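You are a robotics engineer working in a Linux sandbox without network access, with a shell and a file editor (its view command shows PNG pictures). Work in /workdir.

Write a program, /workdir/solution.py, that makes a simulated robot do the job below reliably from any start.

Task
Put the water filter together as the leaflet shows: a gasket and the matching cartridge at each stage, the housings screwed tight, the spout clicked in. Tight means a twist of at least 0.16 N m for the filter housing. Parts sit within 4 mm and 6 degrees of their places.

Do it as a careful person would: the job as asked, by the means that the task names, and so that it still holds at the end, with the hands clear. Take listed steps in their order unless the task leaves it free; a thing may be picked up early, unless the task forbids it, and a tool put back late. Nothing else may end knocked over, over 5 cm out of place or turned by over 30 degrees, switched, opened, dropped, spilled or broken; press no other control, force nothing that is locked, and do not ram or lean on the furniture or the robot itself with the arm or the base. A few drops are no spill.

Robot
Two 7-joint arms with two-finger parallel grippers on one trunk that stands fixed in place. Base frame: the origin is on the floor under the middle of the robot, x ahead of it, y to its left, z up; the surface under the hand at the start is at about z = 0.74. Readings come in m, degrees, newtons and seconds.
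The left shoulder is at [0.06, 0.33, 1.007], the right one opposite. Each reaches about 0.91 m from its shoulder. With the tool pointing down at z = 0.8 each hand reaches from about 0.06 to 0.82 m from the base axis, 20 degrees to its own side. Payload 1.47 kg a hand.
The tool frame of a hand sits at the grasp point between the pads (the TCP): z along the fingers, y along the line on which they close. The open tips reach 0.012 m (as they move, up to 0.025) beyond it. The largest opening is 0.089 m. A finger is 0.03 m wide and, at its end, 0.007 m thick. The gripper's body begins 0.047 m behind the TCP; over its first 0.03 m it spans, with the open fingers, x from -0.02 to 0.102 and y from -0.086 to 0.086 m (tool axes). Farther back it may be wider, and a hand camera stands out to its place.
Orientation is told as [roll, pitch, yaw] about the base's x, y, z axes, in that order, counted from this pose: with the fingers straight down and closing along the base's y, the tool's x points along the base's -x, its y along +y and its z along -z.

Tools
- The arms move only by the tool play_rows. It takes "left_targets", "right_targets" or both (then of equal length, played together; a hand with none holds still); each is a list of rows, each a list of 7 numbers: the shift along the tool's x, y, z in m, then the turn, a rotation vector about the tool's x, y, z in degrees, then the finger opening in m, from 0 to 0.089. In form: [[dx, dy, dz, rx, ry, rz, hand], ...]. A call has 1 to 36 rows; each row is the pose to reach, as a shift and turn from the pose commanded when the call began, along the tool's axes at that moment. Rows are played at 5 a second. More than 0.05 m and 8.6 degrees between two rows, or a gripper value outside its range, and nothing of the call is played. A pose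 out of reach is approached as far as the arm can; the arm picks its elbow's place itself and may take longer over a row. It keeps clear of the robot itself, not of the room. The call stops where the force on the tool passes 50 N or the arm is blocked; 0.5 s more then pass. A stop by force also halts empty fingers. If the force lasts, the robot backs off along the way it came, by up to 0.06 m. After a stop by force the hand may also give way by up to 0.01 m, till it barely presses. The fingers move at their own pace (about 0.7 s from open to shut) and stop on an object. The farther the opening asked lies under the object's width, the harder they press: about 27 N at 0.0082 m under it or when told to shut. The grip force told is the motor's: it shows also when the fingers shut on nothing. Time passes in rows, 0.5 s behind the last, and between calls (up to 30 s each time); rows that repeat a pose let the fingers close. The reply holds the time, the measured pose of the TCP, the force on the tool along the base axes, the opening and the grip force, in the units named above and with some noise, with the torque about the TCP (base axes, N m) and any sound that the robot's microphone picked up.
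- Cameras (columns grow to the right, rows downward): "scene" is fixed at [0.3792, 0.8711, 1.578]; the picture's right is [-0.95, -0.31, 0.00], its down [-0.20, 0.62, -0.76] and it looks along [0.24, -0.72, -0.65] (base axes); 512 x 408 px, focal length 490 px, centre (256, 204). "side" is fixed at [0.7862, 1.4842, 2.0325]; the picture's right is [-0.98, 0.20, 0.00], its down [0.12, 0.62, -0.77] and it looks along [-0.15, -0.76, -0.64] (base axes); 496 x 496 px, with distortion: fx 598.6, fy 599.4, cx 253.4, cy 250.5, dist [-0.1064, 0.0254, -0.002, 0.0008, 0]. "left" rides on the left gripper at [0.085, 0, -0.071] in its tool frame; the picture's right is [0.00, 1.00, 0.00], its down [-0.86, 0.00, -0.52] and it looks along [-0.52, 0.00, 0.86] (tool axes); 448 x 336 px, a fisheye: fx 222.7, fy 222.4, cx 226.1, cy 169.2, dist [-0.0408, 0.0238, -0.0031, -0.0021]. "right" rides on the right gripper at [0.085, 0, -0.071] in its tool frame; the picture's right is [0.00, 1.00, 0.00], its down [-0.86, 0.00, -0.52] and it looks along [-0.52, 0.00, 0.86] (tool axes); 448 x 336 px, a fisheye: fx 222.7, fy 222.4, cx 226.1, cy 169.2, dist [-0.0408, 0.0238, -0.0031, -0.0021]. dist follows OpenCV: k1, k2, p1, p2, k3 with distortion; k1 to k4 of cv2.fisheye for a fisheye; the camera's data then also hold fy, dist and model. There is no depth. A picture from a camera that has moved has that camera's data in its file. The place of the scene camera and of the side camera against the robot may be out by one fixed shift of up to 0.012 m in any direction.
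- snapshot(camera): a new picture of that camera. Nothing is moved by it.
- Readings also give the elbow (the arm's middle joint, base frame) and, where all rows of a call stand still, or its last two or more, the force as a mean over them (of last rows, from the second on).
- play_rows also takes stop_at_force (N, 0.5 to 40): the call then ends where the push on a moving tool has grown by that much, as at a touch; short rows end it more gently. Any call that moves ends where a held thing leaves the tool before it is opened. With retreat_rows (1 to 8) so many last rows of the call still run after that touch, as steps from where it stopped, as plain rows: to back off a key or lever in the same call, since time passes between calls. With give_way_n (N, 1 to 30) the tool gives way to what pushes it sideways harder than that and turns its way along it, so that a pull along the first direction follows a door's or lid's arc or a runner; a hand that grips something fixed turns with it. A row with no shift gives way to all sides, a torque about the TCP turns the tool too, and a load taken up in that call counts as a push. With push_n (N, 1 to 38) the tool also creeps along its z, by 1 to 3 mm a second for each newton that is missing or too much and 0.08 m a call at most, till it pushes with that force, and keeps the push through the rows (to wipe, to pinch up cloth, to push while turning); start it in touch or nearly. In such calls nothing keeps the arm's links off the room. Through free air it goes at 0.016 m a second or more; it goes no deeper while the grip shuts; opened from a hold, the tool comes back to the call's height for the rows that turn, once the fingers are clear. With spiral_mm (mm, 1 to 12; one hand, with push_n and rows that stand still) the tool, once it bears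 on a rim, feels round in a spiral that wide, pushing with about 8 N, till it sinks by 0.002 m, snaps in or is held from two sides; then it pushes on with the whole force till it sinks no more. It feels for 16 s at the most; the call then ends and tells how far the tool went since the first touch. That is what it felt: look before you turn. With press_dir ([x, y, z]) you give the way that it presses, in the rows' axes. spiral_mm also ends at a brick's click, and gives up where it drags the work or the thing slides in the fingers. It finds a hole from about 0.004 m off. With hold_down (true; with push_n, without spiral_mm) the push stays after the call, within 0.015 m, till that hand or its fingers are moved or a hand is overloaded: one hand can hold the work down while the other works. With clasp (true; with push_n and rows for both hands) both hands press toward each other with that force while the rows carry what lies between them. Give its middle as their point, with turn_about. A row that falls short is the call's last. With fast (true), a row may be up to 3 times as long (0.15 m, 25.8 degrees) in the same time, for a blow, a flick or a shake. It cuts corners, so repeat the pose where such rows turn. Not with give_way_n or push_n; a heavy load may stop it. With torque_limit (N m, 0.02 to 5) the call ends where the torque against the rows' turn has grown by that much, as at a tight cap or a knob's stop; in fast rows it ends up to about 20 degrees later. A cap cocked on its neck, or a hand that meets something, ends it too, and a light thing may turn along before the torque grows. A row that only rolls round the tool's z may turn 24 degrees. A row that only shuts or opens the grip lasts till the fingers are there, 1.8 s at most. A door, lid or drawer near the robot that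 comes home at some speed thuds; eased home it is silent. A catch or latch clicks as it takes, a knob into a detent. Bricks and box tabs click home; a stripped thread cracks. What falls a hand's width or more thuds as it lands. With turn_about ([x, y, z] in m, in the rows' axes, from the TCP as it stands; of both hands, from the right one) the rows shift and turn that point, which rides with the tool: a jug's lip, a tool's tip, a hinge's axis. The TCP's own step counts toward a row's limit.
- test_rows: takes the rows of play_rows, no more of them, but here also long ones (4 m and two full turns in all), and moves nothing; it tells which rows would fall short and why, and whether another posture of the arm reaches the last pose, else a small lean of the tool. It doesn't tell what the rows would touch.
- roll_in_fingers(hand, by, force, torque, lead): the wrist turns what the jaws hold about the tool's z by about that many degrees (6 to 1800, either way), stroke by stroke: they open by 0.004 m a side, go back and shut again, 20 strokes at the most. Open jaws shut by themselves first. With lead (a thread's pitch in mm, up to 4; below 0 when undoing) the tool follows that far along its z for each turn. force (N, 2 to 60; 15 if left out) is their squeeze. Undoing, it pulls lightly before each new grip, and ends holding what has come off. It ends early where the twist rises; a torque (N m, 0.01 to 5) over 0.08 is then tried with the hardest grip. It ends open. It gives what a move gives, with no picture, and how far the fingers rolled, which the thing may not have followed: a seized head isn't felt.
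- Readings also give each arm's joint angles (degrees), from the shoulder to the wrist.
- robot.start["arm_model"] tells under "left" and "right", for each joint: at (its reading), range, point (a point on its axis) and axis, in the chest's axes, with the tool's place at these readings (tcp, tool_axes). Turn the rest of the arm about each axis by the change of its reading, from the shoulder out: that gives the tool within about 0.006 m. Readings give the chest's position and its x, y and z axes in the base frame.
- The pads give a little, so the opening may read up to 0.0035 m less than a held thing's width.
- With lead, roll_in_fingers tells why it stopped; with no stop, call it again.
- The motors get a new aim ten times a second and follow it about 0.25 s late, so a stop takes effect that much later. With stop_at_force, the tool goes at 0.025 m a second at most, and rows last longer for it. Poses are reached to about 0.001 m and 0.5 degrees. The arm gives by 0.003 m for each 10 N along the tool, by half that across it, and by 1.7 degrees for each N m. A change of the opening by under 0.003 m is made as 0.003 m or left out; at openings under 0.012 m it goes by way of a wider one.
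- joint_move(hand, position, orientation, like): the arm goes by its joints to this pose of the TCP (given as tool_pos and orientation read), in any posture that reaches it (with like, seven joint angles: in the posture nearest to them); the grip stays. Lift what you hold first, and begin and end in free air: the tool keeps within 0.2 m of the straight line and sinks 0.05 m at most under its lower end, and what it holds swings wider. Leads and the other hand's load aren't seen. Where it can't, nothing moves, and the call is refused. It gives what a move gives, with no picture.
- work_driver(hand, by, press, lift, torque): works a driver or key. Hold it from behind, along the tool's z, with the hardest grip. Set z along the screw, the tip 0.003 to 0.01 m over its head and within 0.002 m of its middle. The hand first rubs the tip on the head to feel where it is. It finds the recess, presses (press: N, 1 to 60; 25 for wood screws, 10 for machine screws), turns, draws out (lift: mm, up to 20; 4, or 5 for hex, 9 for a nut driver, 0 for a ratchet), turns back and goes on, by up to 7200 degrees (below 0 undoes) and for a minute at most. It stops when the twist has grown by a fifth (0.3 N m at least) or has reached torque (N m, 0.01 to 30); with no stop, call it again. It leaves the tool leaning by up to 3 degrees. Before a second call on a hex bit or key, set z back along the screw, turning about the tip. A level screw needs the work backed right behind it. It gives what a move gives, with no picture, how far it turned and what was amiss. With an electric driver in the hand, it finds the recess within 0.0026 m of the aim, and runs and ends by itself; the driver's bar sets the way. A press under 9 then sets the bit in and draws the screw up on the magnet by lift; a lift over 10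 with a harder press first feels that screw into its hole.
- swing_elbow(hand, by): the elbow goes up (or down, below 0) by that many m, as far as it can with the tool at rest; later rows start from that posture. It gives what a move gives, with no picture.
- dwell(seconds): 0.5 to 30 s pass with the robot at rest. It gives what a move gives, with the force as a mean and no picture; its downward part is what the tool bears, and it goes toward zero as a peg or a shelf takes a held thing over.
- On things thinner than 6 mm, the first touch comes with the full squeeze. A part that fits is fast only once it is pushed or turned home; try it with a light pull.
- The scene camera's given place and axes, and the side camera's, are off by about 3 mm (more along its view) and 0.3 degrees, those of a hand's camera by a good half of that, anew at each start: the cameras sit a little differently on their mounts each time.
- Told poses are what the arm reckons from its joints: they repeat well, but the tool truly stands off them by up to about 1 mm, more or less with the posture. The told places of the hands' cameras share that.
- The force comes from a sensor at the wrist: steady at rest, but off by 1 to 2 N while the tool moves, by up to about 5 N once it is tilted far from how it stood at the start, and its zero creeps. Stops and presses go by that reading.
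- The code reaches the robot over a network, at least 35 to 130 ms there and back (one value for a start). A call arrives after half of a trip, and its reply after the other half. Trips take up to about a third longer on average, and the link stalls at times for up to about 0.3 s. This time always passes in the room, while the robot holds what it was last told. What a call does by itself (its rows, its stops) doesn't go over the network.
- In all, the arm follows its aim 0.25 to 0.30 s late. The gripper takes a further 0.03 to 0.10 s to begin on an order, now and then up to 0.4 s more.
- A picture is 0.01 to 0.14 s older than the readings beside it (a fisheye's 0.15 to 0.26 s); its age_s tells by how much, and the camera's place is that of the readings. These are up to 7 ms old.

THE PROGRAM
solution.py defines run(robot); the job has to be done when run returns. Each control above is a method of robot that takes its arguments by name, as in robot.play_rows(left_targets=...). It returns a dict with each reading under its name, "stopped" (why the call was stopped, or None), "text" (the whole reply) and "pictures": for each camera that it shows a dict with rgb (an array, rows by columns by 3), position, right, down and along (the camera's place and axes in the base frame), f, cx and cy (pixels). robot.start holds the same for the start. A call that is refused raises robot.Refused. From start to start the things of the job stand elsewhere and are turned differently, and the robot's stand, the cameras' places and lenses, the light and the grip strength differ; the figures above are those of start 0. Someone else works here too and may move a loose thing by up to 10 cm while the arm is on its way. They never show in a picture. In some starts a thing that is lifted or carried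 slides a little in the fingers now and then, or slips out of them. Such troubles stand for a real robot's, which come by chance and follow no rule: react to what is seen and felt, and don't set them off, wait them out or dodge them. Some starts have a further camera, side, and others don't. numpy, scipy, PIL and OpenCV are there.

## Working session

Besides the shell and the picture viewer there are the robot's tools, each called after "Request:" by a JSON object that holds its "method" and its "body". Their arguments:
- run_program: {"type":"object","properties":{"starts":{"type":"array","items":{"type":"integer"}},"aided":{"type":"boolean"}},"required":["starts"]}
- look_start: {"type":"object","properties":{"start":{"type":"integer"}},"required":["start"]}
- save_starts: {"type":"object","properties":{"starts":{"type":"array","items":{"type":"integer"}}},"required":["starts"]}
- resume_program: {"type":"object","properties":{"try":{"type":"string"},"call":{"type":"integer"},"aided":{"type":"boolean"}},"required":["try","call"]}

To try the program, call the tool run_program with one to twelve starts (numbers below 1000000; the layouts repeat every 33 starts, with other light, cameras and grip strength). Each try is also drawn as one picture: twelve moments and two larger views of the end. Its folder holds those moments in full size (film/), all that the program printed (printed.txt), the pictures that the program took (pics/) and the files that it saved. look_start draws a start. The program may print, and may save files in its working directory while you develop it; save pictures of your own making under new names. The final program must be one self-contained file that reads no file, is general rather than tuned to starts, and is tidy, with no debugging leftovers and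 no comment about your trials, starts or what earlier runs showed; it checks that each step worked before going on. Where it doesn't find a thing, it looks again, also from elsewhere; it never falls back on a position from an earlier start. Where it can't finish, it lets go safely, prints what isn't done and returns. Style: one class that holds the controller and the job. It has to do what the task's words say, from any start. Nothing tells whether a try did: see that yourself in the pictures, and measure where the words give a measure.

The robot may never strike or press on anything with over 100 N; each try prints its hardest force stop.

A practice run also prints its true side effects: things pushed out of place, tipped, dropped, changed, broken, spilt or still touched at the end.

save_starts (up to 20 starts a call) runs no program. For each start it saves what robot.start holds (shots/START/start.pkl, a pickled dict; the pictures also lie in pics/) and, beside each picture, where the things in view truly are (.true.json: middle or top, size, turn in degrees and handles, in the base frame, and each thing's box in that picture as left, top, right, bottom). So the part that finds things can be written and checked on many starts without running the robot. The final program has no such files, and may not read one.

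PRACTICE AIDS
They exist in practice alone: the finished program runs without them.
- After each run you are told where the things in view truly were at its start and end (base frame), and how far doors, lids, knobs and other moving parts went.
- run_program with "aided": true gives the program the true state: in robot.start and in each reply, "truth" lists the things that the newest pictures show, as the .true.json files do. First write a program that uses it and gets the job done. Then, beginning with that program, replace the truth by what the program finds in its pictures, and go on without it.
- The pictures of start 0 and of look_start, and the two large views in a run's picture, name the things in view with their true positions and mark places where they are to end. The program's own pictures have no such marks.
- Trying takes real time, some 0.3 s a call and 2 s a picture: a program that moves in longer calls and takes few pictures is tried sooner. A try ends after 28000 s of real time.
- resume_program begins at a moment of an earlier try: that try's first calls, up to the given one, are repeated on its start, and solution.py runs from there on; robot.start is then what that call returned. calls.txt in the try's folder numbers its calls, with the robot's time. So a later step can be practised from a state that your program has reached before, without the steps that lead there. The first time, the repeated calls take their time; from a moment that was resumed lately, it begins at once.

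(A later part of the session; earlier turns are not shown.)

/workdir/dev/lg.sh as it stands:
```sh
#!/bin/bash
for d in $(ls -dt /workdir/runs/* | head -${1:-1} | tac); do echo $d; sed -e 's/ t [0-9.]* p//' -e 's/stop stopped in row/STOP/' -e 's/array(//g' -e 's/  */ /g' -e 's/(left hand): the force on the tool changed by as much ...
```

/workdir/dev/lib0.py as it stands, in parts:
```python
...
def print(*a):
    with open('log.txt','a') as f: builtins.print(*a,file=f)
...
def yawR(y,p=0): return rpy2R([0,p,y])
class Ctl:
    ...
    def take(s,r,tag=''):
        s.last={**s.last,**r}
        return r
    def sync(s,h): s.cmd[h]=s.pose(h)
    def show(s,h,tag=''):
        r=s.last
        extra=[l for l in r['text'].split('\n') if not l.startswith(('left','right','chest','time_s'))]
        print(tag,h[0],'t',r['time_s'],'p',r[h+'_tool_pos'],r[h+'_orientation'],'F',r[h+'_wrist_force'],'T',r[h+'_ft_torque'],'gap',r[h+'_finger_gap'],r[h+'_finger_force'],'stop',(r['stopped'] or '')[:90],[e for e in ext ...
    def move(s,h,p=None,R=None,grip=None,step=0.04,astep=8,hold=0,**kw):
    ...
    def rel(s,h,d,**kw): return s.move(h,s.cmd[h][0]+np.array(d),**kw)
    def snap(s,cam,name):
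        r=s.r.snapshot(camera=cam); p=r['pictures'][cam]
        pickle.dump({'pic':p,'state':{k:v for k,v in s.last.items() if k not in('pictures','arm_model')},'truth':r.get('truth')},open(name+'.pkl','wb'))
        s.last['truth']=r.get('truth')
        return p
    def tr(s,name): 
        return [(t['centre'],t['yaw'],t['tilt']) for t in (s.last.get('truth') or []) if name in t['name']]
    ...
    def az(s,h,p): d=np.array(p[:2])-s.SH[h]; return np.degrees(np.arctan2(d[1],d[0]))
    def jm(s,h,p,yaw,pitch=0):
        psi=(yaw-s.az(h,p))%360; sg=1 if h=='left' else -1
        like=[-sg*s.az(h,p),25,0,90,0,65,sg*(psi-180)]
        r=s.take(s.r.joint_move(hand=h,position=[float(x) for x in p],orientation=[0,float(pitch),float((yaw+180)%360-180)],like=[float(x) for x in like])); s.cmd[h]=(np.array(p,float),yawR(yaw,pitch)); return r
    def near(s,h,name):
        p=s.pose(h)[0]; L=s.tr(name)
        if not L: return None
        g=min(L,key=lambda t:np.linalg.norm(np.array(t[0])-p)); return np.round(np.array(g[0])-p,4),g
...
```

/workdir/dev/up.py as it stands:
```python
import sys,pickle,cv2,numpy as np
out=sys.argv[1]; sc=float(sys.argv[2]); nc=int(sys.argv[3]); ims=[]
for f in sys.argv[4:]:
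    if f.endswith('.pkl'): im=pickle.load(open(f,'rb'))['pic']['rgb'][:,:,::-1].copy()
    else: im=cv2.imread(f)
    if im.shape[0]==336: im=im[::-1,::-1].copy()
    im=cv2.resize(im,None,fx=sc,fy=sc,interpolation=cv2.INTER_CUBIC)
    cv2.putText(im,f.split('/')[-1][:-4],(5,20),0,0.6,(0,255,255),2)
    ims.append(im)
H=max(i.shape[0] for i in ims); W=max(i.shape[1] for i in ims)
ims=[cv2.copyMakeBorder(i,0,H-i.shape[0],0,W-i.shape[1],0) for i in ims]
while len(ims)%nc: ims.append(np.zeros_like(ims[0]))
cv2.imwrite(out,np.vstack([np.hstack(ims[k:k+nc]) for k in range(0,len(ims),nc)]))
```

View /workdir/view/v1.png

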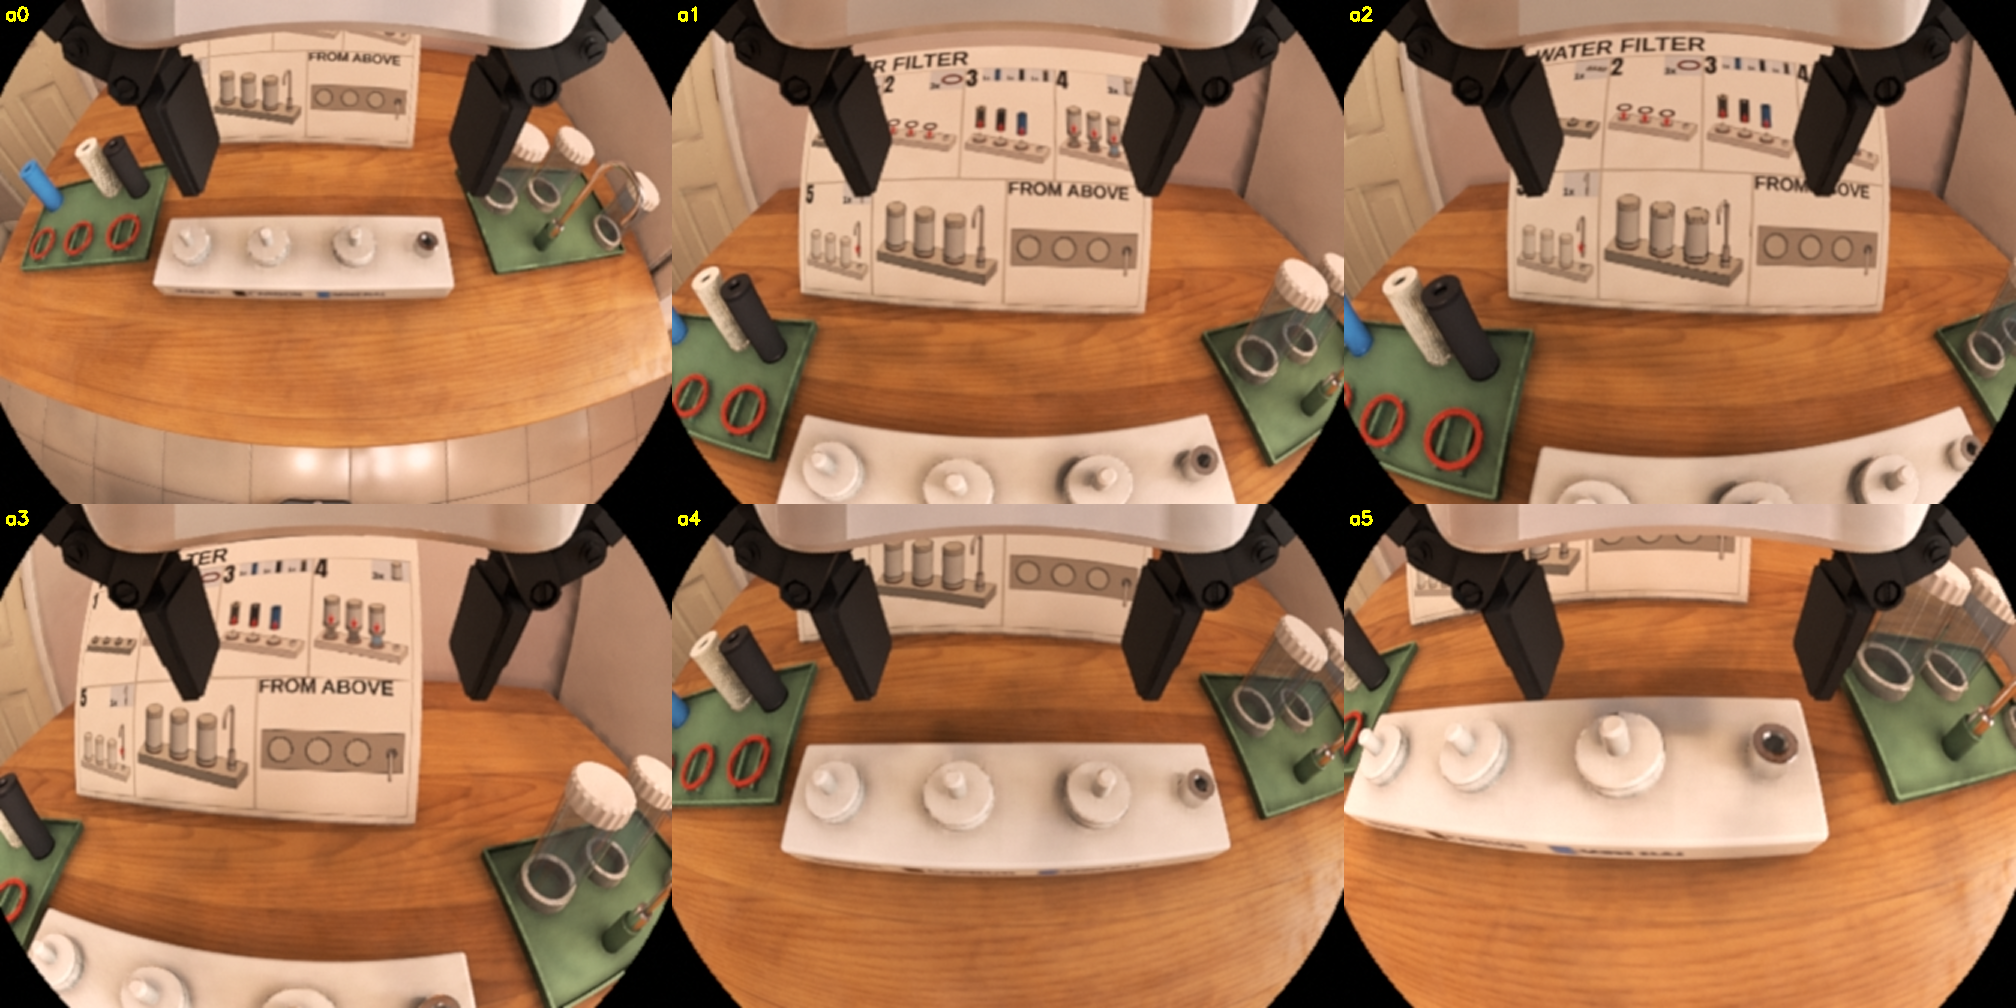

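View /workdir/view/v2.png

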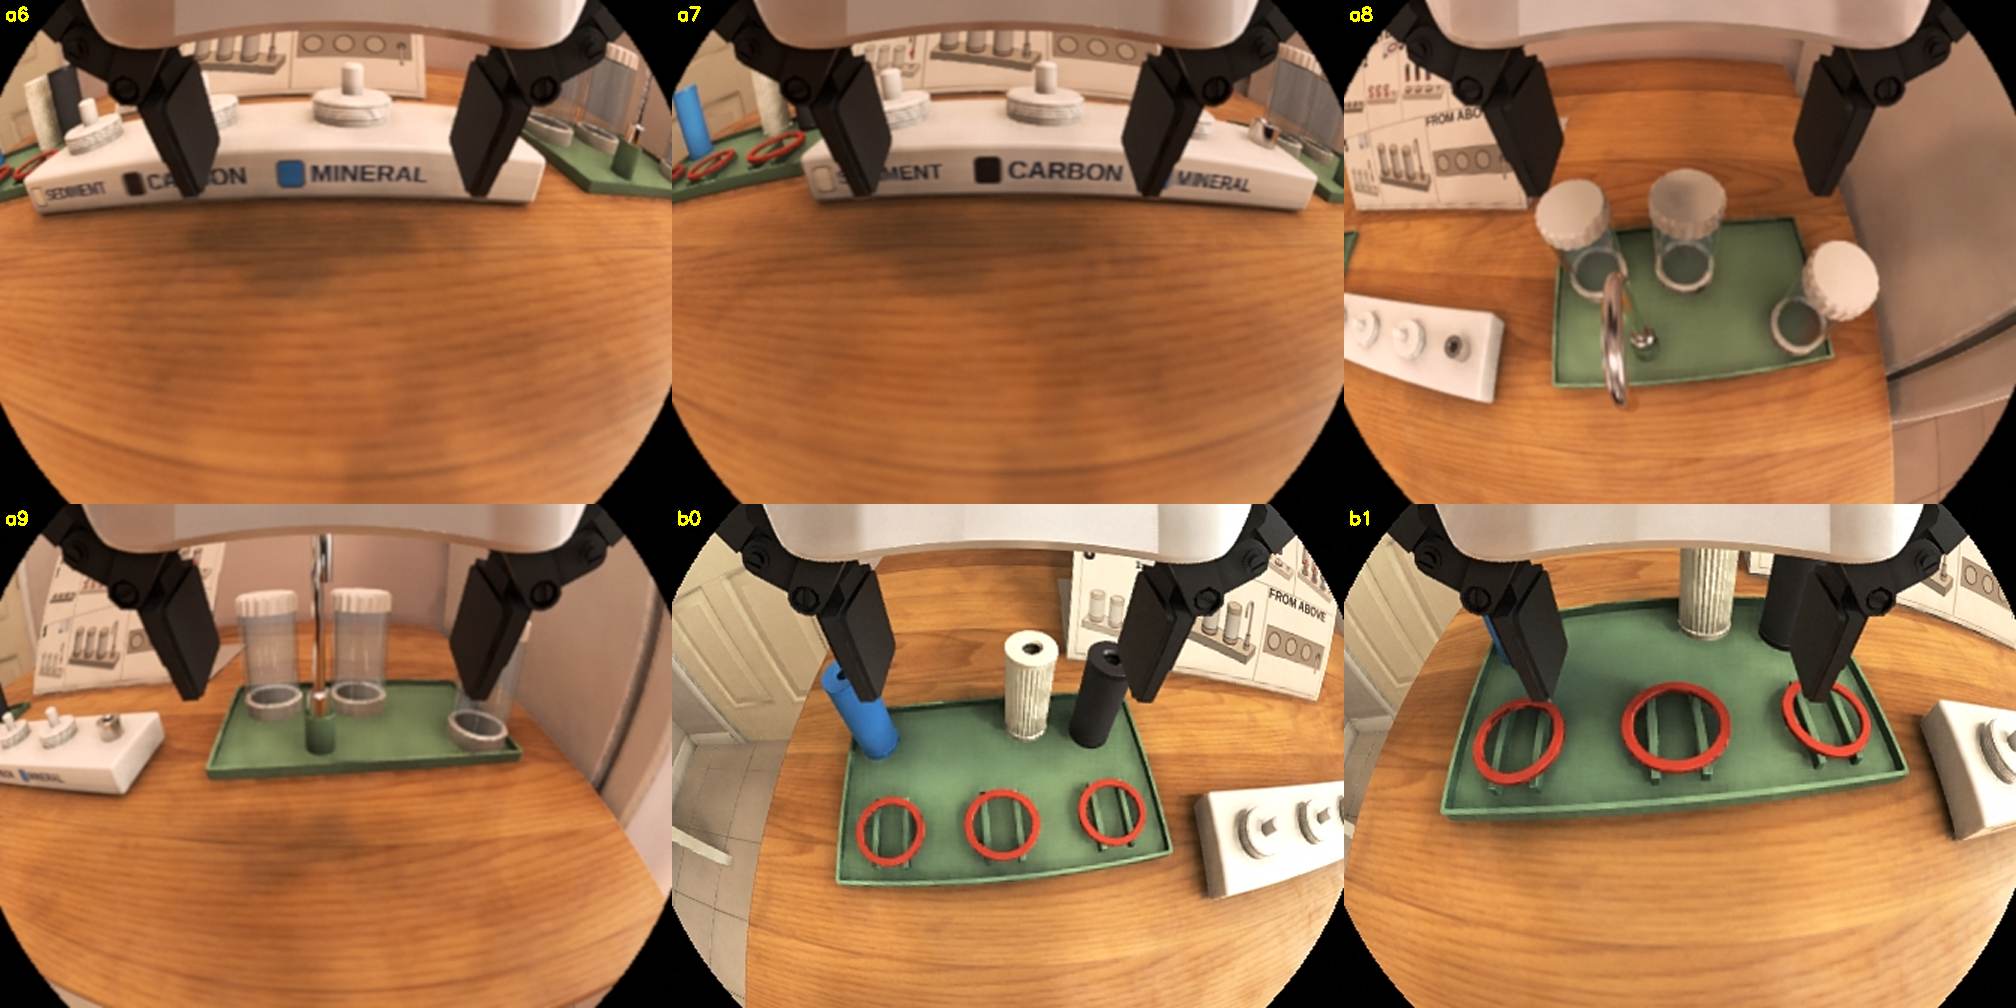

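```bash
cd /workdir; cat > dev/exp8.py <<'E'
def run(robot):
    c=Ctl(robot); h='left'
    by=c.tr('base')[0][0][1]
    G=sorted(c.tr('gasket'),key=lambda t:t[0][1])
    C={n:c.tr(n)[0][0] for n in ('sediment','carbon','mineral')}
    H=sorted(c.tr('housing'),key=lambda t:-t[0][1])
    c.move('right',[0.42,-0.36,1.02],yawR(-30))
    i=2; g=G[0]
    x,y,_=g[0]; yaw=g[1]+90
    c.jm(h,[x-0.03,y,0.90],yaw); c.move(h,[x,y,0.82],grip=0.063); c.move(h,[x,y,0.7715]); c.move(h,grip=0.032,hold=3); c.show(h,'grip')
    c.rel(h,[0,0,0.07])
    bx,byy=0.645,by+0.118-0.088*i
    y2=yaw if c.last['left_joint angles'][6]<0 else c.az(h,[bx,byy])-20
    c.move(h,[bx,byy,0.845],yawR(y2))
    c.move(h,[bx,byy,0.80],stop_at_force=5); c.show(h,'g')
    c.move(h,grip=0.062,hold=3);  c.rel(h,[0,0,0.09]); c.snap(h,'g'); print('up',c.near(h,'gasket'))
    n='mineral'
    x,y,_=C[n]; yaw=c.az(h,C[n])+15
    c.jm(h,[x-0.05,y,0.93],yaw,-15); c.move(h,[x,y,0.88],grip=0.045); c.move(h,[x,y,0.834]); c.move(h,grip=0.02,hold=3); c.show(h,'grip')
    c.rel(h,[0,0,0.13]); print(c.near(h,n))
    c.move(h,[bx,byy,0.95]); c.snap(h,'c2'); print(c.near(h,n))
    c.move(h,[bx,byy,0.90])
    r=c.move(h,[bx,byy,0.87],stop_at_force=4,step=0.002); c.show(h,'z %s'%(c.near(h,n),))
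    c.move(h,grip=0.05,hold=2); c.rel(h,[0,0,0.06]); c.snap(h,'c5'); print('up',c.near(h,n),c.tr('base'))
    c.move(h,[0.45,0.35,1.0],yawR(0))
    h='right'; n='housing'
    x,y,_=H[0][0]
    c.jm(h,[x-0.03,y,0.97],-20); c.move(h,[x,y,0.90],grip=0.075); c.snap(h,'h0'); c.move(h,[x,y,0.853]); c.show(h,'at'); c.move(h,grip=0.04,hold=3); c.show(h,'grip'); c.snap(h,'h1')
    c.rel(h,[0,0,0.06]); c.move(h,[x-0.02,y+0.05,1.01]); c.show(h,'lift %s'%(c.near(h,n),))
    c.move(h,[bx,byy,1.01]); c.snap(h,'h2'); c.show(h,'over %s'%(c.near(h,n),))
    c.move(h,[bx,byy,0.92],stop_at_force=4); c.show(h,'z %s'%(c.near(h,n),)); c.snap(h,'h3')
    c.move(h,[bx,byy,0.88],stop_at_force=4,step=0.002); c.show(h,'z %s'%(c.near(h,n),)); c.snap(h,'h4')
    print(c.last['text'])
    for k in range(14):
        r=c.move(h,R=c.cmd[h][1]@Rot.from_euler('z',20,degrees=True).as_matrix(),push_n=5,torque_limit=0.2); c.show(h,'turn %s'%(c.near(h,n),))
        if r['stopped']: break
    c.snap(h,'h5'); print(c.tr('base'),c.tr('gasket'))
E
cat dev/lib0.py dev/exp8.py > solution.py
```

```text
(no output)
```

Request:
{"method": "run_program", "body": {"starts": [0], "aided": true}}

```text
start 0: the program ran to its end; ended at 85 s after 53 calls; force stops 0; side effects: purifier jar0 is still touched; picture: runs/012_start0/film.png
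truly, at the start (base frame, m): rubber gasket middle [0.667, 0.41, 0.755], turned -85.0 degrees; sediment cartridge middle [0.775, 0.302, 0.791], turned 160.0 degrees; rubber gasket middle [0.675, 0.322, 0.755], turned -85.0 degrees; carbon cartridge middle [0.767, 0.243, 0.791], turned -85.0 degrees; rubber gasket middle [0.684, 0.235, 0.755], turned -85.0 degrees; mineral cartridge middle [0.756, 0.437, 0.791], turned -18.0 degrees; filter housing middle [0.745, -0.277, 0.804], turned -84.0 degrees; filter housing middle [0.754, -0.364, 0.804], turned -84.0 degrees; filter housing middle [0.689, -0.474, 0.804], turned -34.0 degrees; gooseneck spout middle [0.64, -0.332, 0.837], turned -84.0 degrees; filter base middle [0.645, -0.012, 0.772], turned -90.0 degrees; parts tray middle [0.724, -0.367, 0.759], turned -84.0 degrees
truly, at the end (base frame, m): rubber gasket middle [0.667, 0.41, 0.755], turned -85.0 degrees; sediment cartridge middle [0.775, 0.302, 0.791], turned 160.0 degrees; rubber gasket middle [0.675, 0.322, 0.755], turned -85.0 degrees; carbon cartridge middle [0.767, 0.243, 0.791], turned -85.0 degrees; rubber gasket middle [0.644, -0.07, 0.775], turned -85.0 degrees; mineral cartridge middle [0.646, -0.07, 0.835], turned -22.0 degrees; filter housing middle [0.645, -0.07, 0.842], turned -4.0 degrees; filter housing middle [0.754, -0.364, 0.804], turned -84.0 degrees; filter housing middle [0.689, -0.474, 0.804], turned -34.0 degrees; gooseneck spout middle [0.64, -0.332, 0.837], turned -84.0 degrees; filter base middle [0.645, -0.012, 0.772], turned -90.0 degrees; leaflet middle [0.949, 0.036, 0.873], turned -94.0 degrees; parts tray middle [0.724, -0.367, 0.759], turned -84.0 degrees; parts tray middle [0.717, 0.326, 0.746], turned -85.0 degrees
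```

```bash
cd /workdir; dev/lg.sh 1 330
```

```text
/workdir/runs/012_start0
grip l [0.6841, 0.2353, 0.7725] [0.1, 0.0, 5.2] F [0.7, 0.0, 1.8] T [0.03, 0.02, 0.0] gap 0.0328 2.2 stop 
g l [0.6451, -0.07, 0.8001] [0.1, 0.1, 5.2] F [0.2, -0.1, -0.4] T [0.02, 0.03, 0.01] gap 0.0544 26.8 stop 
up ([-0.0006, -0.0004, -0.1138]), ([0.644, -0.07, 0.775], -85.0, 0))
grip l [0.7559, 0.4368, 0.835] [0.0, -15.0, 23.8] F [0.1, 0.0, 0.7] T [0.03, 0.02, 0.02] gap 0.0352 26.9 stop 
([ 0.0008, 0.0005, -0.0434]), ([0.757, 0.437, 0.921], -22.0, 0))
([ 0.0002, 0.0006, -0.0433]), ([0.645, -0.07, 0.907], -22.0, 0))
z ([ 0.0008, 0.0003, -0.0429]), ([0.646, -0.07, 0.835], -22.0, 0)) l [0.6452, -0.0703, 0.8779] [0.0, -14.9, 23.8] F [0.1, -0.5, 0.0] T [0.03, 0.03, 0.03] gap 0.0352 27.3 STOP 15 force
up ([ 0.0012, 0.0002, -0.1026]), ([0.646, -0.07, 0.835], -22.0, 0)) [([0.645, -0.012, 0.772], -90.0, 0)]
at r [0.7448, -0.2768, 0.8532] [-0.1, -0.1, -19.9] F [0.1, -0.1, 0.2] T [0.02, 0.02, -0.01] gap 0.0748 0.1 stop 
grip r [0.7448, -0.2769, 0.8531] [-0.1, 0.0, -19.9] F [-0.3, -0.3, 0.0] T [0.01, 0.0, -0.01] gap 0.0572 26.8 stop 
lift ([ 0.001 , -0.0001, -0.0489]), ([0.726, -0.227, 0.961], -84.0, 0)) r [0.725, -0.2269, 1.0099] [-0.1, 0.1, -19.9] F [0.0, -0.2, -1.6] T [0.03, 0.01, 0.0] gap 0.0572 26.1 stop 
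over ([-0.0003, 0.0006, -0.0486]), ([0.645, -0.07, 0.961], -84.0, 0)) r [0.6453, -0.0706, 1.0096] [-0.2, 0.0, -20.0] F [0.0, -0.3, -1.1] T [0.02, 0.0, 0.01] gap 0.0572 27.3 stop 
z ([ 0.0001, 0. , -0.0489]), ([0.645, -0.07, 0.871], -84.0, 0)) r [0.6449, -0.07, 0.9199] [-0.1, 0.0, -20.0] F [-0.2, -0.2, -1.1] T [0.04, -0.03, 0.0] gap 0.0572 26.7 stop 
z ([ 0.0004, 0. , -0.0483]), ([0.645, -0.07, 0.844], -84.0, 0)) r [0.6446, -0.07, 0.8923] [0.0, -0.2, -19.9] F [-2.6, -1.0, 0.1] T [0.02, -0.15, 0.0] gap 0.0572 26.8 STOP 16 force
time_s: 66.5
left_tool_pos: [0.45, 0.3505, 1.0003]
left_orientation: [-0.1, -0.3, -0.1]
left_wrist_force: [-0.1, -0.2, -0.1]
left_ft_torque: [0.04, 0.0, 0.0]
left_finger_gap: 0.0496
left_finger_force: 0.0
left_joint angles: [27.2, -18.8, -27.0, 128.4, -8.9, 68.5, -175.3]
left_elbow: [0.026, 0.3742, 1.2989]
right_tool_pos: [0.6446, -0.07, 0.8923]
right_orientation: [0.0, -0.2, -19.9]
right_wrist_force: [-2.6, -1.0, 0.1]
right_ft_torque: [0.02, -0.15, 0.0]
right_finger_gap: 0.0572
right_finger_force: 26.8
right_joint angles: [4.7, 40.5, 28.3, 76.4, -19.6, 67.9, -125.5]
right_elbow: [0.2829, -0.287, 1.1999]
right joints allow a turn about the tool's z of: [330.0, -60.0]
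chest position: [-0.0001, 0.0001, 1.0071]
chest axes: [[1.0, 0.0, 0.0001], [0.0, 1.0, 0.0], [-0.0001, 0.0, 1.0]]
stopped in row 16 force
turn ([ 0.0003, -0.0002, -0.0481]), ([0.645, -0.07, 0.844], -104.0, 0)) r [0.6447, -0.0698, 0.8921] [0.0, -0.2, -40.0] F [-2.2, -1.5, 4.3] T [-0.02, 0.04, 0.04] gap 0.0572 26.7 stop 
turn ([ 0.0001, -0.0004, -0.048 ]), ([0.645, -0.07, 0.844], -124.0, 0)) r [0.6449, -0.0696, 0.892] [0.0, -0.2, -59.9] F [-2.0, -1.4, 4.2] T [-0.01, 0.07, 0.03] gap 0.0572 26.8 stop 
turn ([-0.0001, -0.0004, -0.0489]), ([0.645, -0.07, 0.843], -144.0, 0)) r [0.6451, -0.0696, 0.8919] [-0.1, -0.2, -80.1] F [-2.4, -0.9, 3.9] T [-0.04, 0.05, 0.03] gap 0.0572 27.0 stop 
turn ([-0.0003, -0.0004, -0.0489]), ([0.645, -0.07, 0.843], -164.0, 0)) r [0.6453, -0.0696, 0.8919] [-0.1, -0.2, -99.9] F [-2.3, -1.5, 3.8] T [-0.02, 0.05, 0.04] gap 0.0572 26.4 stop 
turn ([-0.0006, -0.0004, -0.0488]), ([0.645, -0.07, 0.843], 176.0, 0)) r [0.6456, -0.0696, 0.8918] [-0.1, -0.2, -119.9] F [-2.5, -1.4, 4.0] T [0.0, 0.06, 0.02] gap 0.0572 27.0 stop 
turn ([-0.0007, -0.0002, -0.0487]), ([0.645, -0.07, 0.843], 156.0, 0)) r [0.6457, -0.0698, 0.8917] [-0.1, 0.0, -140.0] F [0.0, -0.2, 3.9] T [0.0, 0.1, 0.03] gap 0.0572 26.7 stop 
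turn ([-0.0008, 0. , -0.0486]), ([0.645, -0.07, 0.843], 136.0, 0)) r [0.6458, -0.07, 0.8916] [-0.1, 0.0, -160.2] F [0.5, 0.2, 3.8] T [-0.06, 0.12, 0.03] gap 0.0572 27.3 stop 
turn ([-0.0009, 0.0004, -0.0485]), ([0.645, -0.07, 0.843], 116.0, 0)) r [0.6459, -0.0704, 0.8915] [-0.1, 0.0, -180.0] F [0.5, 0.1, 4.0] T [-0.03, 0.11, 0.03] gap 0.0572 27.1 stop 
turn ([-0.0009, 0.0006, -0.0484]), ([0.645, -0.07, 0.843], 96.0, 0)) r [0.6459, -0.0706, 0.8914] [-0.1, 0.0, 159.9] F [0.7, -0.5, 3.9] T [-0.02, 0.13, 0.04] gap 0.0572 27.4 stop 
turn ([-0.0008, 0.0007, -0.0483]), ([0.645, -0.07, 0.843], 75.0, 0)) r [0.6458, -0.0707, 0.8913] [0.0, -0.1, 139.7] F [-2.7, -2.1, 4.9] T [0.0, 0.05, 0.03] gap 0.0572 26.8 stop 
turn ([-0.0007, 0.0009, -0.0482]), ([0.645, -0.07, 0.843], 56.0, 0)) r [0.6457, -0.0709, 0.8912] [0.0, -0.1, 119.9] F [-2.6, -2.1, 4.9] T [0.01, 0.06, 0.04] gap 0.0572 26.9 stop 
turn ([-0.0005, 0.0009, -0.0491]), ([0.645, -0.07, 0.842], 35.0, 0)) r [0.6455, -0.0709, 0.8911] [0.0, -0.1, 99.7] F [-2.1, -1.4, 3.2] T [0.02, 0.04, 0.03] gap 0.0572 26.3 stop 
turn ([-0.0001, 0.0007, -0.0489]), ([0.645, -0.07, 0.842], 16.0, 0)) r [0.6451, -0.0707, 0.8909] [0.0, -0.1, 79.9] F [-2.4, -1.9, 4.2] T [-0.02, 0.09, 0.04] gap 0.0572 27.2 stop 
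turn ([ 0.0001, 0.0006, -0.0488]), ([0.645, -0.07, 0.842], -4.0, 0)) r [0.6449, -0.0706, 0.8908] [0.0, -0.1, 60.0] F [-2.3, -1.9, 4.2] T [-0.02, 0.05, 0.03] gap 0.0572 27.2 stop 
[([0.645, -0.012, 0.772], -90.0, 0)] [([0.667, 0.41, 0.755], -85.0, 0), ([0.675, 0.322, 0.755], -85.0, 0), ([0.644, -0.07, 0.775], -85.0, 0)]
```

```bash
cd /workdir; tail -22 runs/012_start0/calls.txt | cut -c1-200; cat > dev/exp9.py <<'E'
def run(robot):
    c=Ctl(robot); h='right'; n='housing'; c.grip[h]=0.04
    c.snap(h,'h0')
    for k in range(3):
        r=c.take(robot.roll_in_fingers(hand=h,by=1800,force=20,torque=0.2,lead=2)); c.sync(h); c.show(h,'roll %s'%(c.near(h,n),)); print(r['text']); print([k for k in r])
        print(c.tr('base'),c.tr('gasket'))
        c.snap(h,'r%d'%k)
E
cat dev/lib0.py dev/exp9.py > solution.py
```

```text
32 56.3 s play_rows
33 58.0 s play_rows
34 58.1 s snapshot
35 62.4 s play_rows
36 62.6 s snapshot
37 66.5 s play_rows
38 66.6 s snapshot
39 67.9 s play_rows
40 69.2 s play_rows
41 70.5 s play_rows
42 71.8 s play_rows
43 73.2 s play_rows
44 74.6 s play_rows
45 75.8 s play_rows
46 77.2 s play_rows
47 78.4 s play_rows
48 79.7 s play_rows
49 81.0 s play_rows
50 82.3 s play_rows
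51 83.6 s play_rows
52 84.9 s play_rows
53 85.0 s snapshot
```

```bash
cd /workdir; python dev/up.py view/v1.png 1.5 3 runs/012_start0/{g,c2,h0,h1,h2,h4}.pkl
```

```text
(no output)
```

View /workdir/view/v1.png

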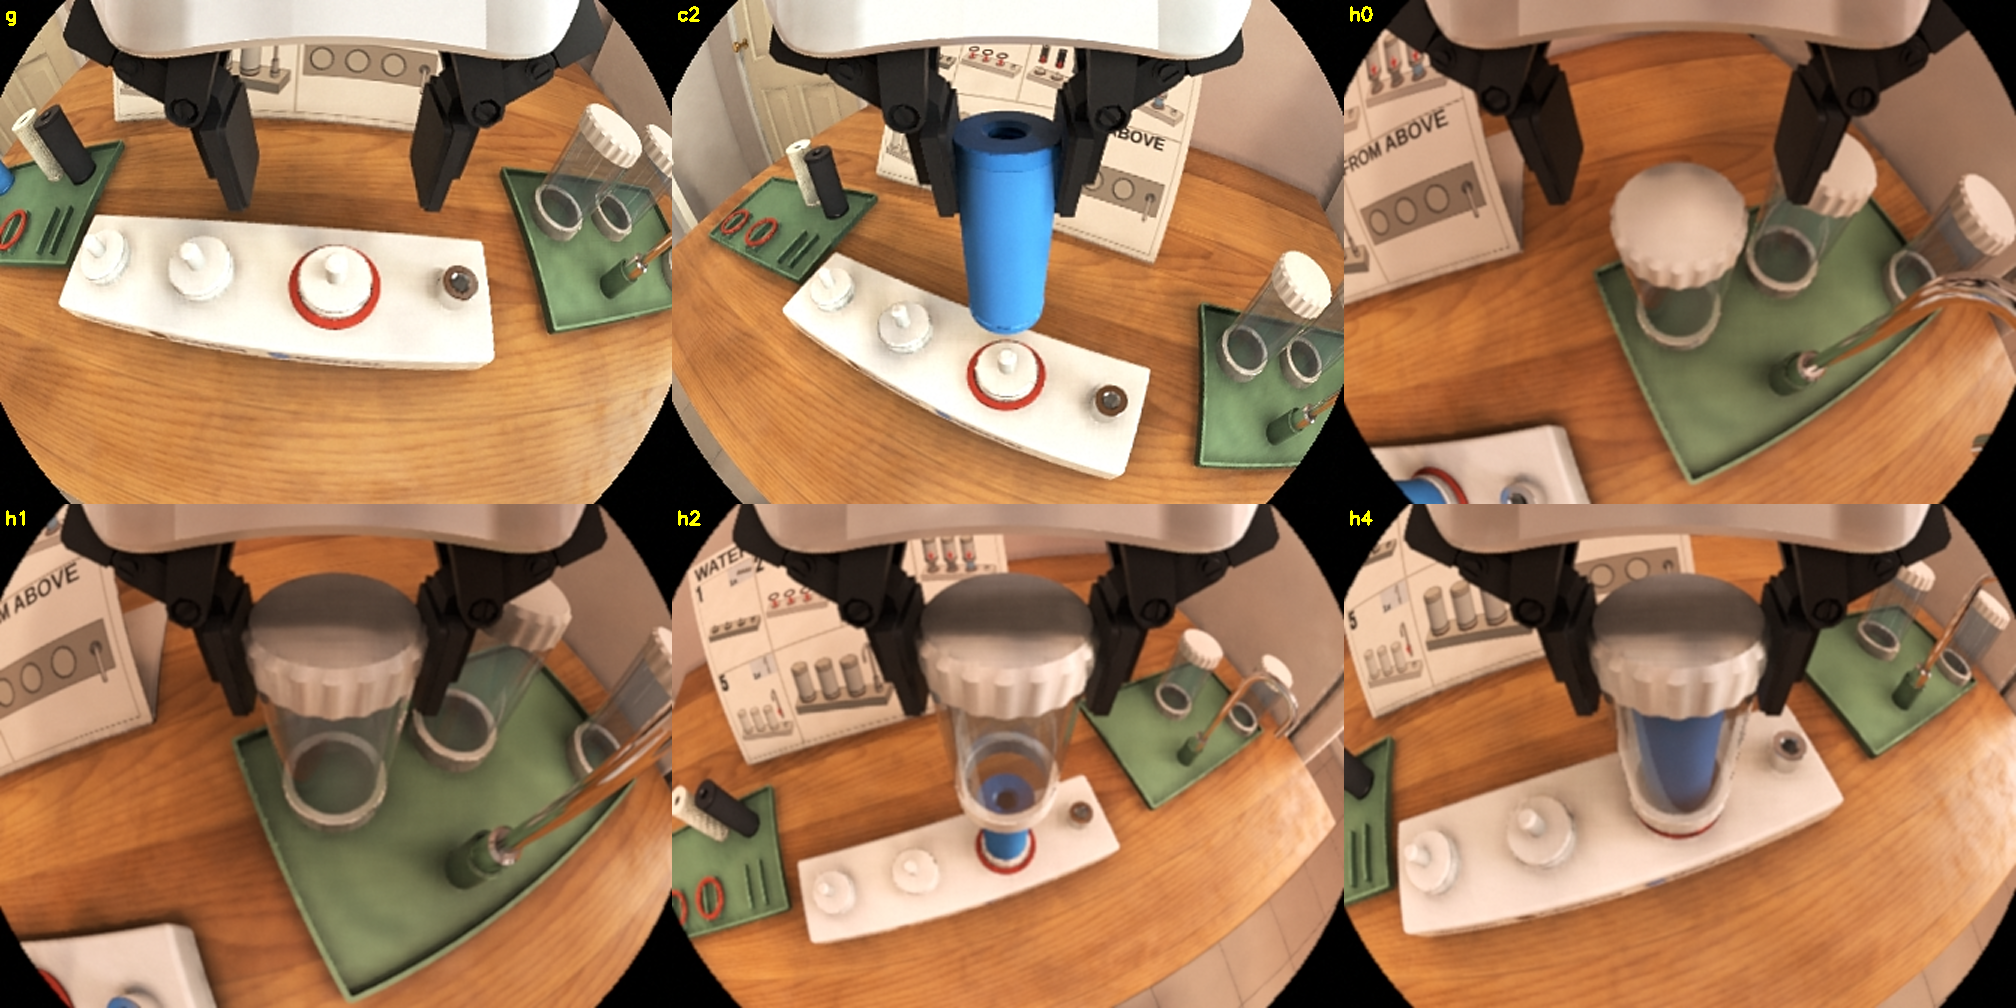

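Request:
{"method": "resume_program", "body": {"try": "012_start0", "call": 53, "aided": true}}

```text
start 0: the program ran to its end; ended at 174 s after 7 calls; force stops 0; side effects: none; picture: runs/013_start0/film.png
truly, at the start (base frame, m): rubber gasket middle [0.667, 0.41, 0.755], turned -85.0 degrees; sediment cartridge middle [0.775, 0.302, 0.791], turned 160.0 degrees; rubber gasket middle [0.675, 0.322, 0.755], turned -85.0 degrees; carbon cartridge middle [0.767, 0.243, 0.791], turned -85.0 degrees; rubber gasket middle [0.684, 0.235, 0.755], turned -85.0 degrees; mineral cartridge middle [0.756, 0.437, 0.791], turned -18.0 degrees; filter housing middle [0.745, -0.277, 0.804], turned -84.0 degrees; filter housing middle [0.754, -0.364, 0.804], turned -84.0 degrees; filter housing middle [0.689, -0.474, 0.804], turned -34.0 degrees; gooseneck spout middle [0.64, -0.332, 0.837], turned -84.0 degrees; filter base middle [0.645, -0.012, 0.772], turned -90.0 degrees; parts tray middle [0.724, -0.367, 0.759], turned -84.0 degrees
truly, at the end (base frame, m): rubber gasket middle [0.667, 0.41, 0.755], turned -85.0 degrees; sediment cartridge middle [0.775, 0.302, 0.791], turned 160.0 degrees; rubber gasket middle [0.675, 0.322, 0.755], turned -85.0 degrees; carbon cartridge middle [0.767, 0.243, 0.791], turned -85.0 degrees; rubber gasket middle [0.643, -0.07, 0.775], turned -85.0 degrees; mineral cartridge middle [0.644, -0.07, 0.835], turned -23.0 degrees; filter housing middle [0.644, -0.07, 0.838], turned -78.0 degrees; filter housing middle [0.754, -0.364, 0.804], turned -84.0 degrees; filter housing middle [0.689, -0.474, 0.804], turned -34.0 degrees; gooseneck spout middle [0.64, -0.332, 0.837], turned -84.0 degrees; filter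 base middle [0.645, -0.012, 0.772], turned -91.0 degrees; leaflet middle [0.949, 0.036, 0.873], turned -94.0 degrees; parts tray middle [0.724, -0.367, 0.759], turned -84.0 degrees; parts tray middle [0.717, 0.326, 0.746], turned -85.0 degrees
```

```bash
cd /workdir; dev/lg.sh 1 600 | grep -v '^left\|^chest'
```

```text
/workdir/runs/013_start0
roll ([-0.0016, 0.0008, -0.0496]), ([0.644, -0.07, 0.838], -73.0, 0)) r [0.6456, -0.0708, 0.8876] [0.2, 0.1, 164.3] F [-0.4, 0.0, -0.1] T [0.01, -0.05, 0.0] gap 0.0716 0.0 stop the twist at the wrist rose to the torque asked for ['fingers rolled: 775.0', 'strokes: 7', 'stopped: the twist at the wrist rose to the torque asked for']
time_s: 150.4
right_tool_pos: [0.6456, -0.0708, 0.8876]
right_orientation: [0.2, 0.1, 164.3]
right_wrist_force: [-0.4, 0.0, -0.1]
right_mean force: [-0.31, 0.04, -0.03]
right_ft_torque: [0.01, -0.05, 0.0]
right_finger_gap: 0.0716
right_finger_force: 0.0
right_joint angles: [23.5, 37.8, 0.6, 76.8, -0.7, 65.5, 40.0]
right_elbow: [0.262, -0.2409, 1.2061]
fingers rolled: 775.0
strokes: 7
stopped: the twist at the wrist rose to the torque asked for
['stopped', 'text', 'time_s', 'left_tool_pos', 'left_orientation', 'left_wrist_force', 'left_mean force', 'left_ft_torque', 'left_finger_gap', 'left_finger_force', 'left_joint angles', 'left_elbow', 'right_tool_pos', 'right_orientation', 'right_wrist_force', 'right_mean force', 'right_ft_torque', 'right_finger_gap', 'right_finger_force', 'right_joint angles', 'right_elbow', 'chest position', 'chest axes', 'fingers rolled', 'strokes', 'truth', 'pictures']
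[([0.645, -0.012, 0.772], -91.0, 0)] [([0.667, 0.41, 0.755], -85.0, 0), ([0.675, 0.322, 0.755], -85.0, 0), ([0.643, -0.07, 0.775], -85.0, 0)]
roll ([-0.0015, 0.0008, -0.0498]), ([0.644, -0.07, 0.838], -76.0, 0)) r [0.6455, -0.0708, 0.8878] [0.2, 0.1, 163.3] F [-0.2, 0.0, 0.1] T [0.01, -0.02, 0.0] gap 0.0712 0.0 stop the twist at the wrist rose to the torque asked for ['fingers rolled: 1.0', 'strokes: 2', 'stopped: the twist at the wrist rose to the torque asked for']
time_s: 162.0
right_tool_pos: [0.6455, -0.0708, 0.8878]
right_orientation: [0.2, 0.1, 163.3]
right_wrist_force: [-0.2, 0.0, 0.1]
right_mean force: [-0.16, -0.05, 0.03]
right_ft_torque: [0.01, -0.02, 0.0]
right_finger_gap: 0.0712
right_finger_force: 0.0
right_joint angles: [23.7, 37.8, 0.4, 76.8, -0.6, 65.5, 40.9]
right_elbow: [0.2621, -0.2409, 1.2071]
fingers rolled: 1.0
strokes: 2
stopped: the twist at the wrist rose to the torque asked for
['stopped', 'text', 'time_s', 'left_tool_pos', 'left_orientation', 'left_wrist_force', 'left_mean force', 'left_ft_torque', 'left_finger_gap', 'left_finger_force', 'left_joint angles', 'left_elbow', 'right_tool_pos', 'right_orientation', 'right_wrist_force', 'right_mean force', 'right_ft_torque', 'right_finger_gap', 'right_finger_force', 'right_joint angles', 'right_elbow', 'chest position', 'chest axes', 'fingers rolled', 'strokes', 'truth', 'pictures']
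[([0.645, -0.012, 0.772], -91.0, 0)] [([0.667, 0.41, 0.755], -85.0, 0), ([0.675, 0.322, 0.755], -85.0, 0), ([0.643, -0.07, 0.775], -85.0, 0)]
roll ([-0.0015, 0.0009, -0.0501]), ([0.644, -0.07, 0.838], -78.0, 0)) r [0.6455, -0.0709, 0.8881] [0.2, 0.1, 162.9] F [0.0, 0.0, 0.0] T [0.01, -0.01, 0.0] gap 0.0712 0.0 stop the twist at the wrist rose to the torque asked for ['fingers rolled: 1.0', 'strokes: 2', 'stopped: the twist at the wrist rose to the torque asked for']
time_s: 173.5
right_tool_pos: [0.6455, -0.0709, 0.8881]
right_orientation: [0.2, 0.1, 162.9]
right_wrist_force: [0.0, 0.0, 0.0]
right_mean force: [-0.02, 0.11, -0.05]
right_ft_torque: [0.01, -0.01, 0.0]
right_finger_gap: 0.0712
right_finger_force: 0.0
right_joint angles: [23.7, 37.7, 0.4, 76.8, -0.5, 65.5, 41.3]
right_elbow: [0.2621, -0.2409, 1.2071]
fingers rolled: 1.0
strokes: 2
stopped: the twist at the wrist rose to the torque asked for
['stopped', 'text', 'time_s', 'left_tool_pos', 'left_orientation', 'left_wrist_force', 'left_mean force', 'left_ft_torque', 'left_finger_gap', 'left_finger_force', 'left_joint angles', 'left_elbow', 'right_tool_pos', 'right_orientation', 'right_wrist_force', 'right_mean force', 'right_ft_torque', 'right_finger_gap', 'right_finger_force', 'right_joint angles', 'right_elbow', 'chest position', 'chest axes', 'fingers rolled', 'strokes', 'truth', 'pictures']
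[([0.645, -0.012, 0.772], -91.0, 0)] [([0.667, 0.41, 0.755], -85.0, 0), ([0.675, 0.322, 0.755], -85.0, 0), ([0.643, -0.07, 0.775], -85.0, 0)]
```

```bash
cd /workdir; cat runs/013_start0/calls.txt | tail -8; cat > dev/exp9.py <<'E'
def run(robot):
    c=Ctl(robot); h='right'; n='housing'; c.grip[h]=0.04
    c.snap(h,'h0')
    r=c.take(robot.roll_in_fingers(hand=h,by=700,force=20,torque=0.2,lead=2)); c.sync(h); c.show(h,'roll %s'%(c.near(h,n),))
    c.grip[h]=0.072
    c.move(h,R=yawR(-20)); c.show(h,'back')
    c.move(h,grip=0.04,hold=3); c.show(h,'grip')
    c.move(h,hold=2,push_n=15)
    for k in range(60):
        R=c.cmd[h][1]@Rot.from_euler('z',5,degrees=True).as_matrix()
        r=c.move(h,R=R,hold=2); c.show(h,'%s b %s'%(c.near(h,n)[1],c.tr('base')[0][1]))
        if abs(c.tr('base')[0][1]+90)>8: break
E
cat dev/lib0.py dev/exp9.py > solution.py
```

```text
53 85.0 s snapshot
54 85.1 s snapshot
55 150.4 s roll_in_fingers
56 150.5 s snapshot
57 162.0 s roll_in_fingers
58 162.2 s snapshot
59 173.5 s roll_in_fingers
60 173.7 s snapshot
```

Request:
{"method": "resume_program", "body": {"try": "012_start0", "call": 53, "aided": true}}

```text
start 0: the program ran to its end; ended at 194 s after 65 calls; force stops 0; side effects: purifier jar0 is still touched; picture: runs/014_start0/film.png
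truly, at the start (base frame, m): rubber gasket middle [0.667, 0.41, 0.755], turned -85.0 degrees; sediment cartridge middle [0.775, 0.302, 0.791], turned 160.0 degrees; rubber gasket middle [0.675, 0.322, 0.755], turned -85.0 degrees; carbon cartridge middle [0.767, 0.243, 0.791], turned -85.0 degrees; rubber gasket middle [0.684, 0.235, 0.755], turned -85.0 degrees; mineral cartridge middle [0.756, 0.437, 0.791], turned -18.0 degrees; filter housing middle [0.745, -0.277, 0.804], turned -84.0 degrees; filter housing middle [0.754, -0.364, 0.804], turned -84.0 degrees; filter housing middle [0.689, -0.474, 0.804], turned -34.0 degrees; gooseneck spout middle [0.64, -0.332, 0.837], turned -84.0 degrees; filter base middle [0.645, -0.012, 0.772], turned -90.0 degrees; parts tray middle [0.724, -0.367, 0.759], turned -84.0 degrees
truly, at the end (base frame, m): rubber gasket middle [0.667, 0.41, 0.755], turned -85.0 degrees; sediment cartridge middle [0.775, 0.302, 0.791], turned 160.0 degrees; rubber gasket middle [0.675, 0.322, 0.755], turned -85.0 degrees; carbon cartridge middle [0.767, 0.243, 0.791], turned -85.0 degrees; rubber gasket middle [0.644, -0.07, 0.775], turned -85.0 degrees; mineral cartridge middle [0.646, -0.07, 0.835], turned -22.0 degrees; filter housing middle [0.645, -0.07, 0.838], turned 11.0 degrees; filter housing middle [0.754, -0.364, 0.804], turned -84.0 degrees; filter housing middle [0.689, -0.474, 0.804], turned -34.0 degrees; gooseneck spout middle [0.64, -0.332, 0.837], turned -84.0 degrees; filter base middle [0.645, -0.012, 0.772], turned -90.0 degrees; leaflet middle [0.949, 0.036, 0.873], turned -94.0 degrees; parts tray middle [0.724, -0.367, 0.759], turned -84.0 degrees; parts tray middle [0.717, 0.326, 0.746], turned -85.0 degrees
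```

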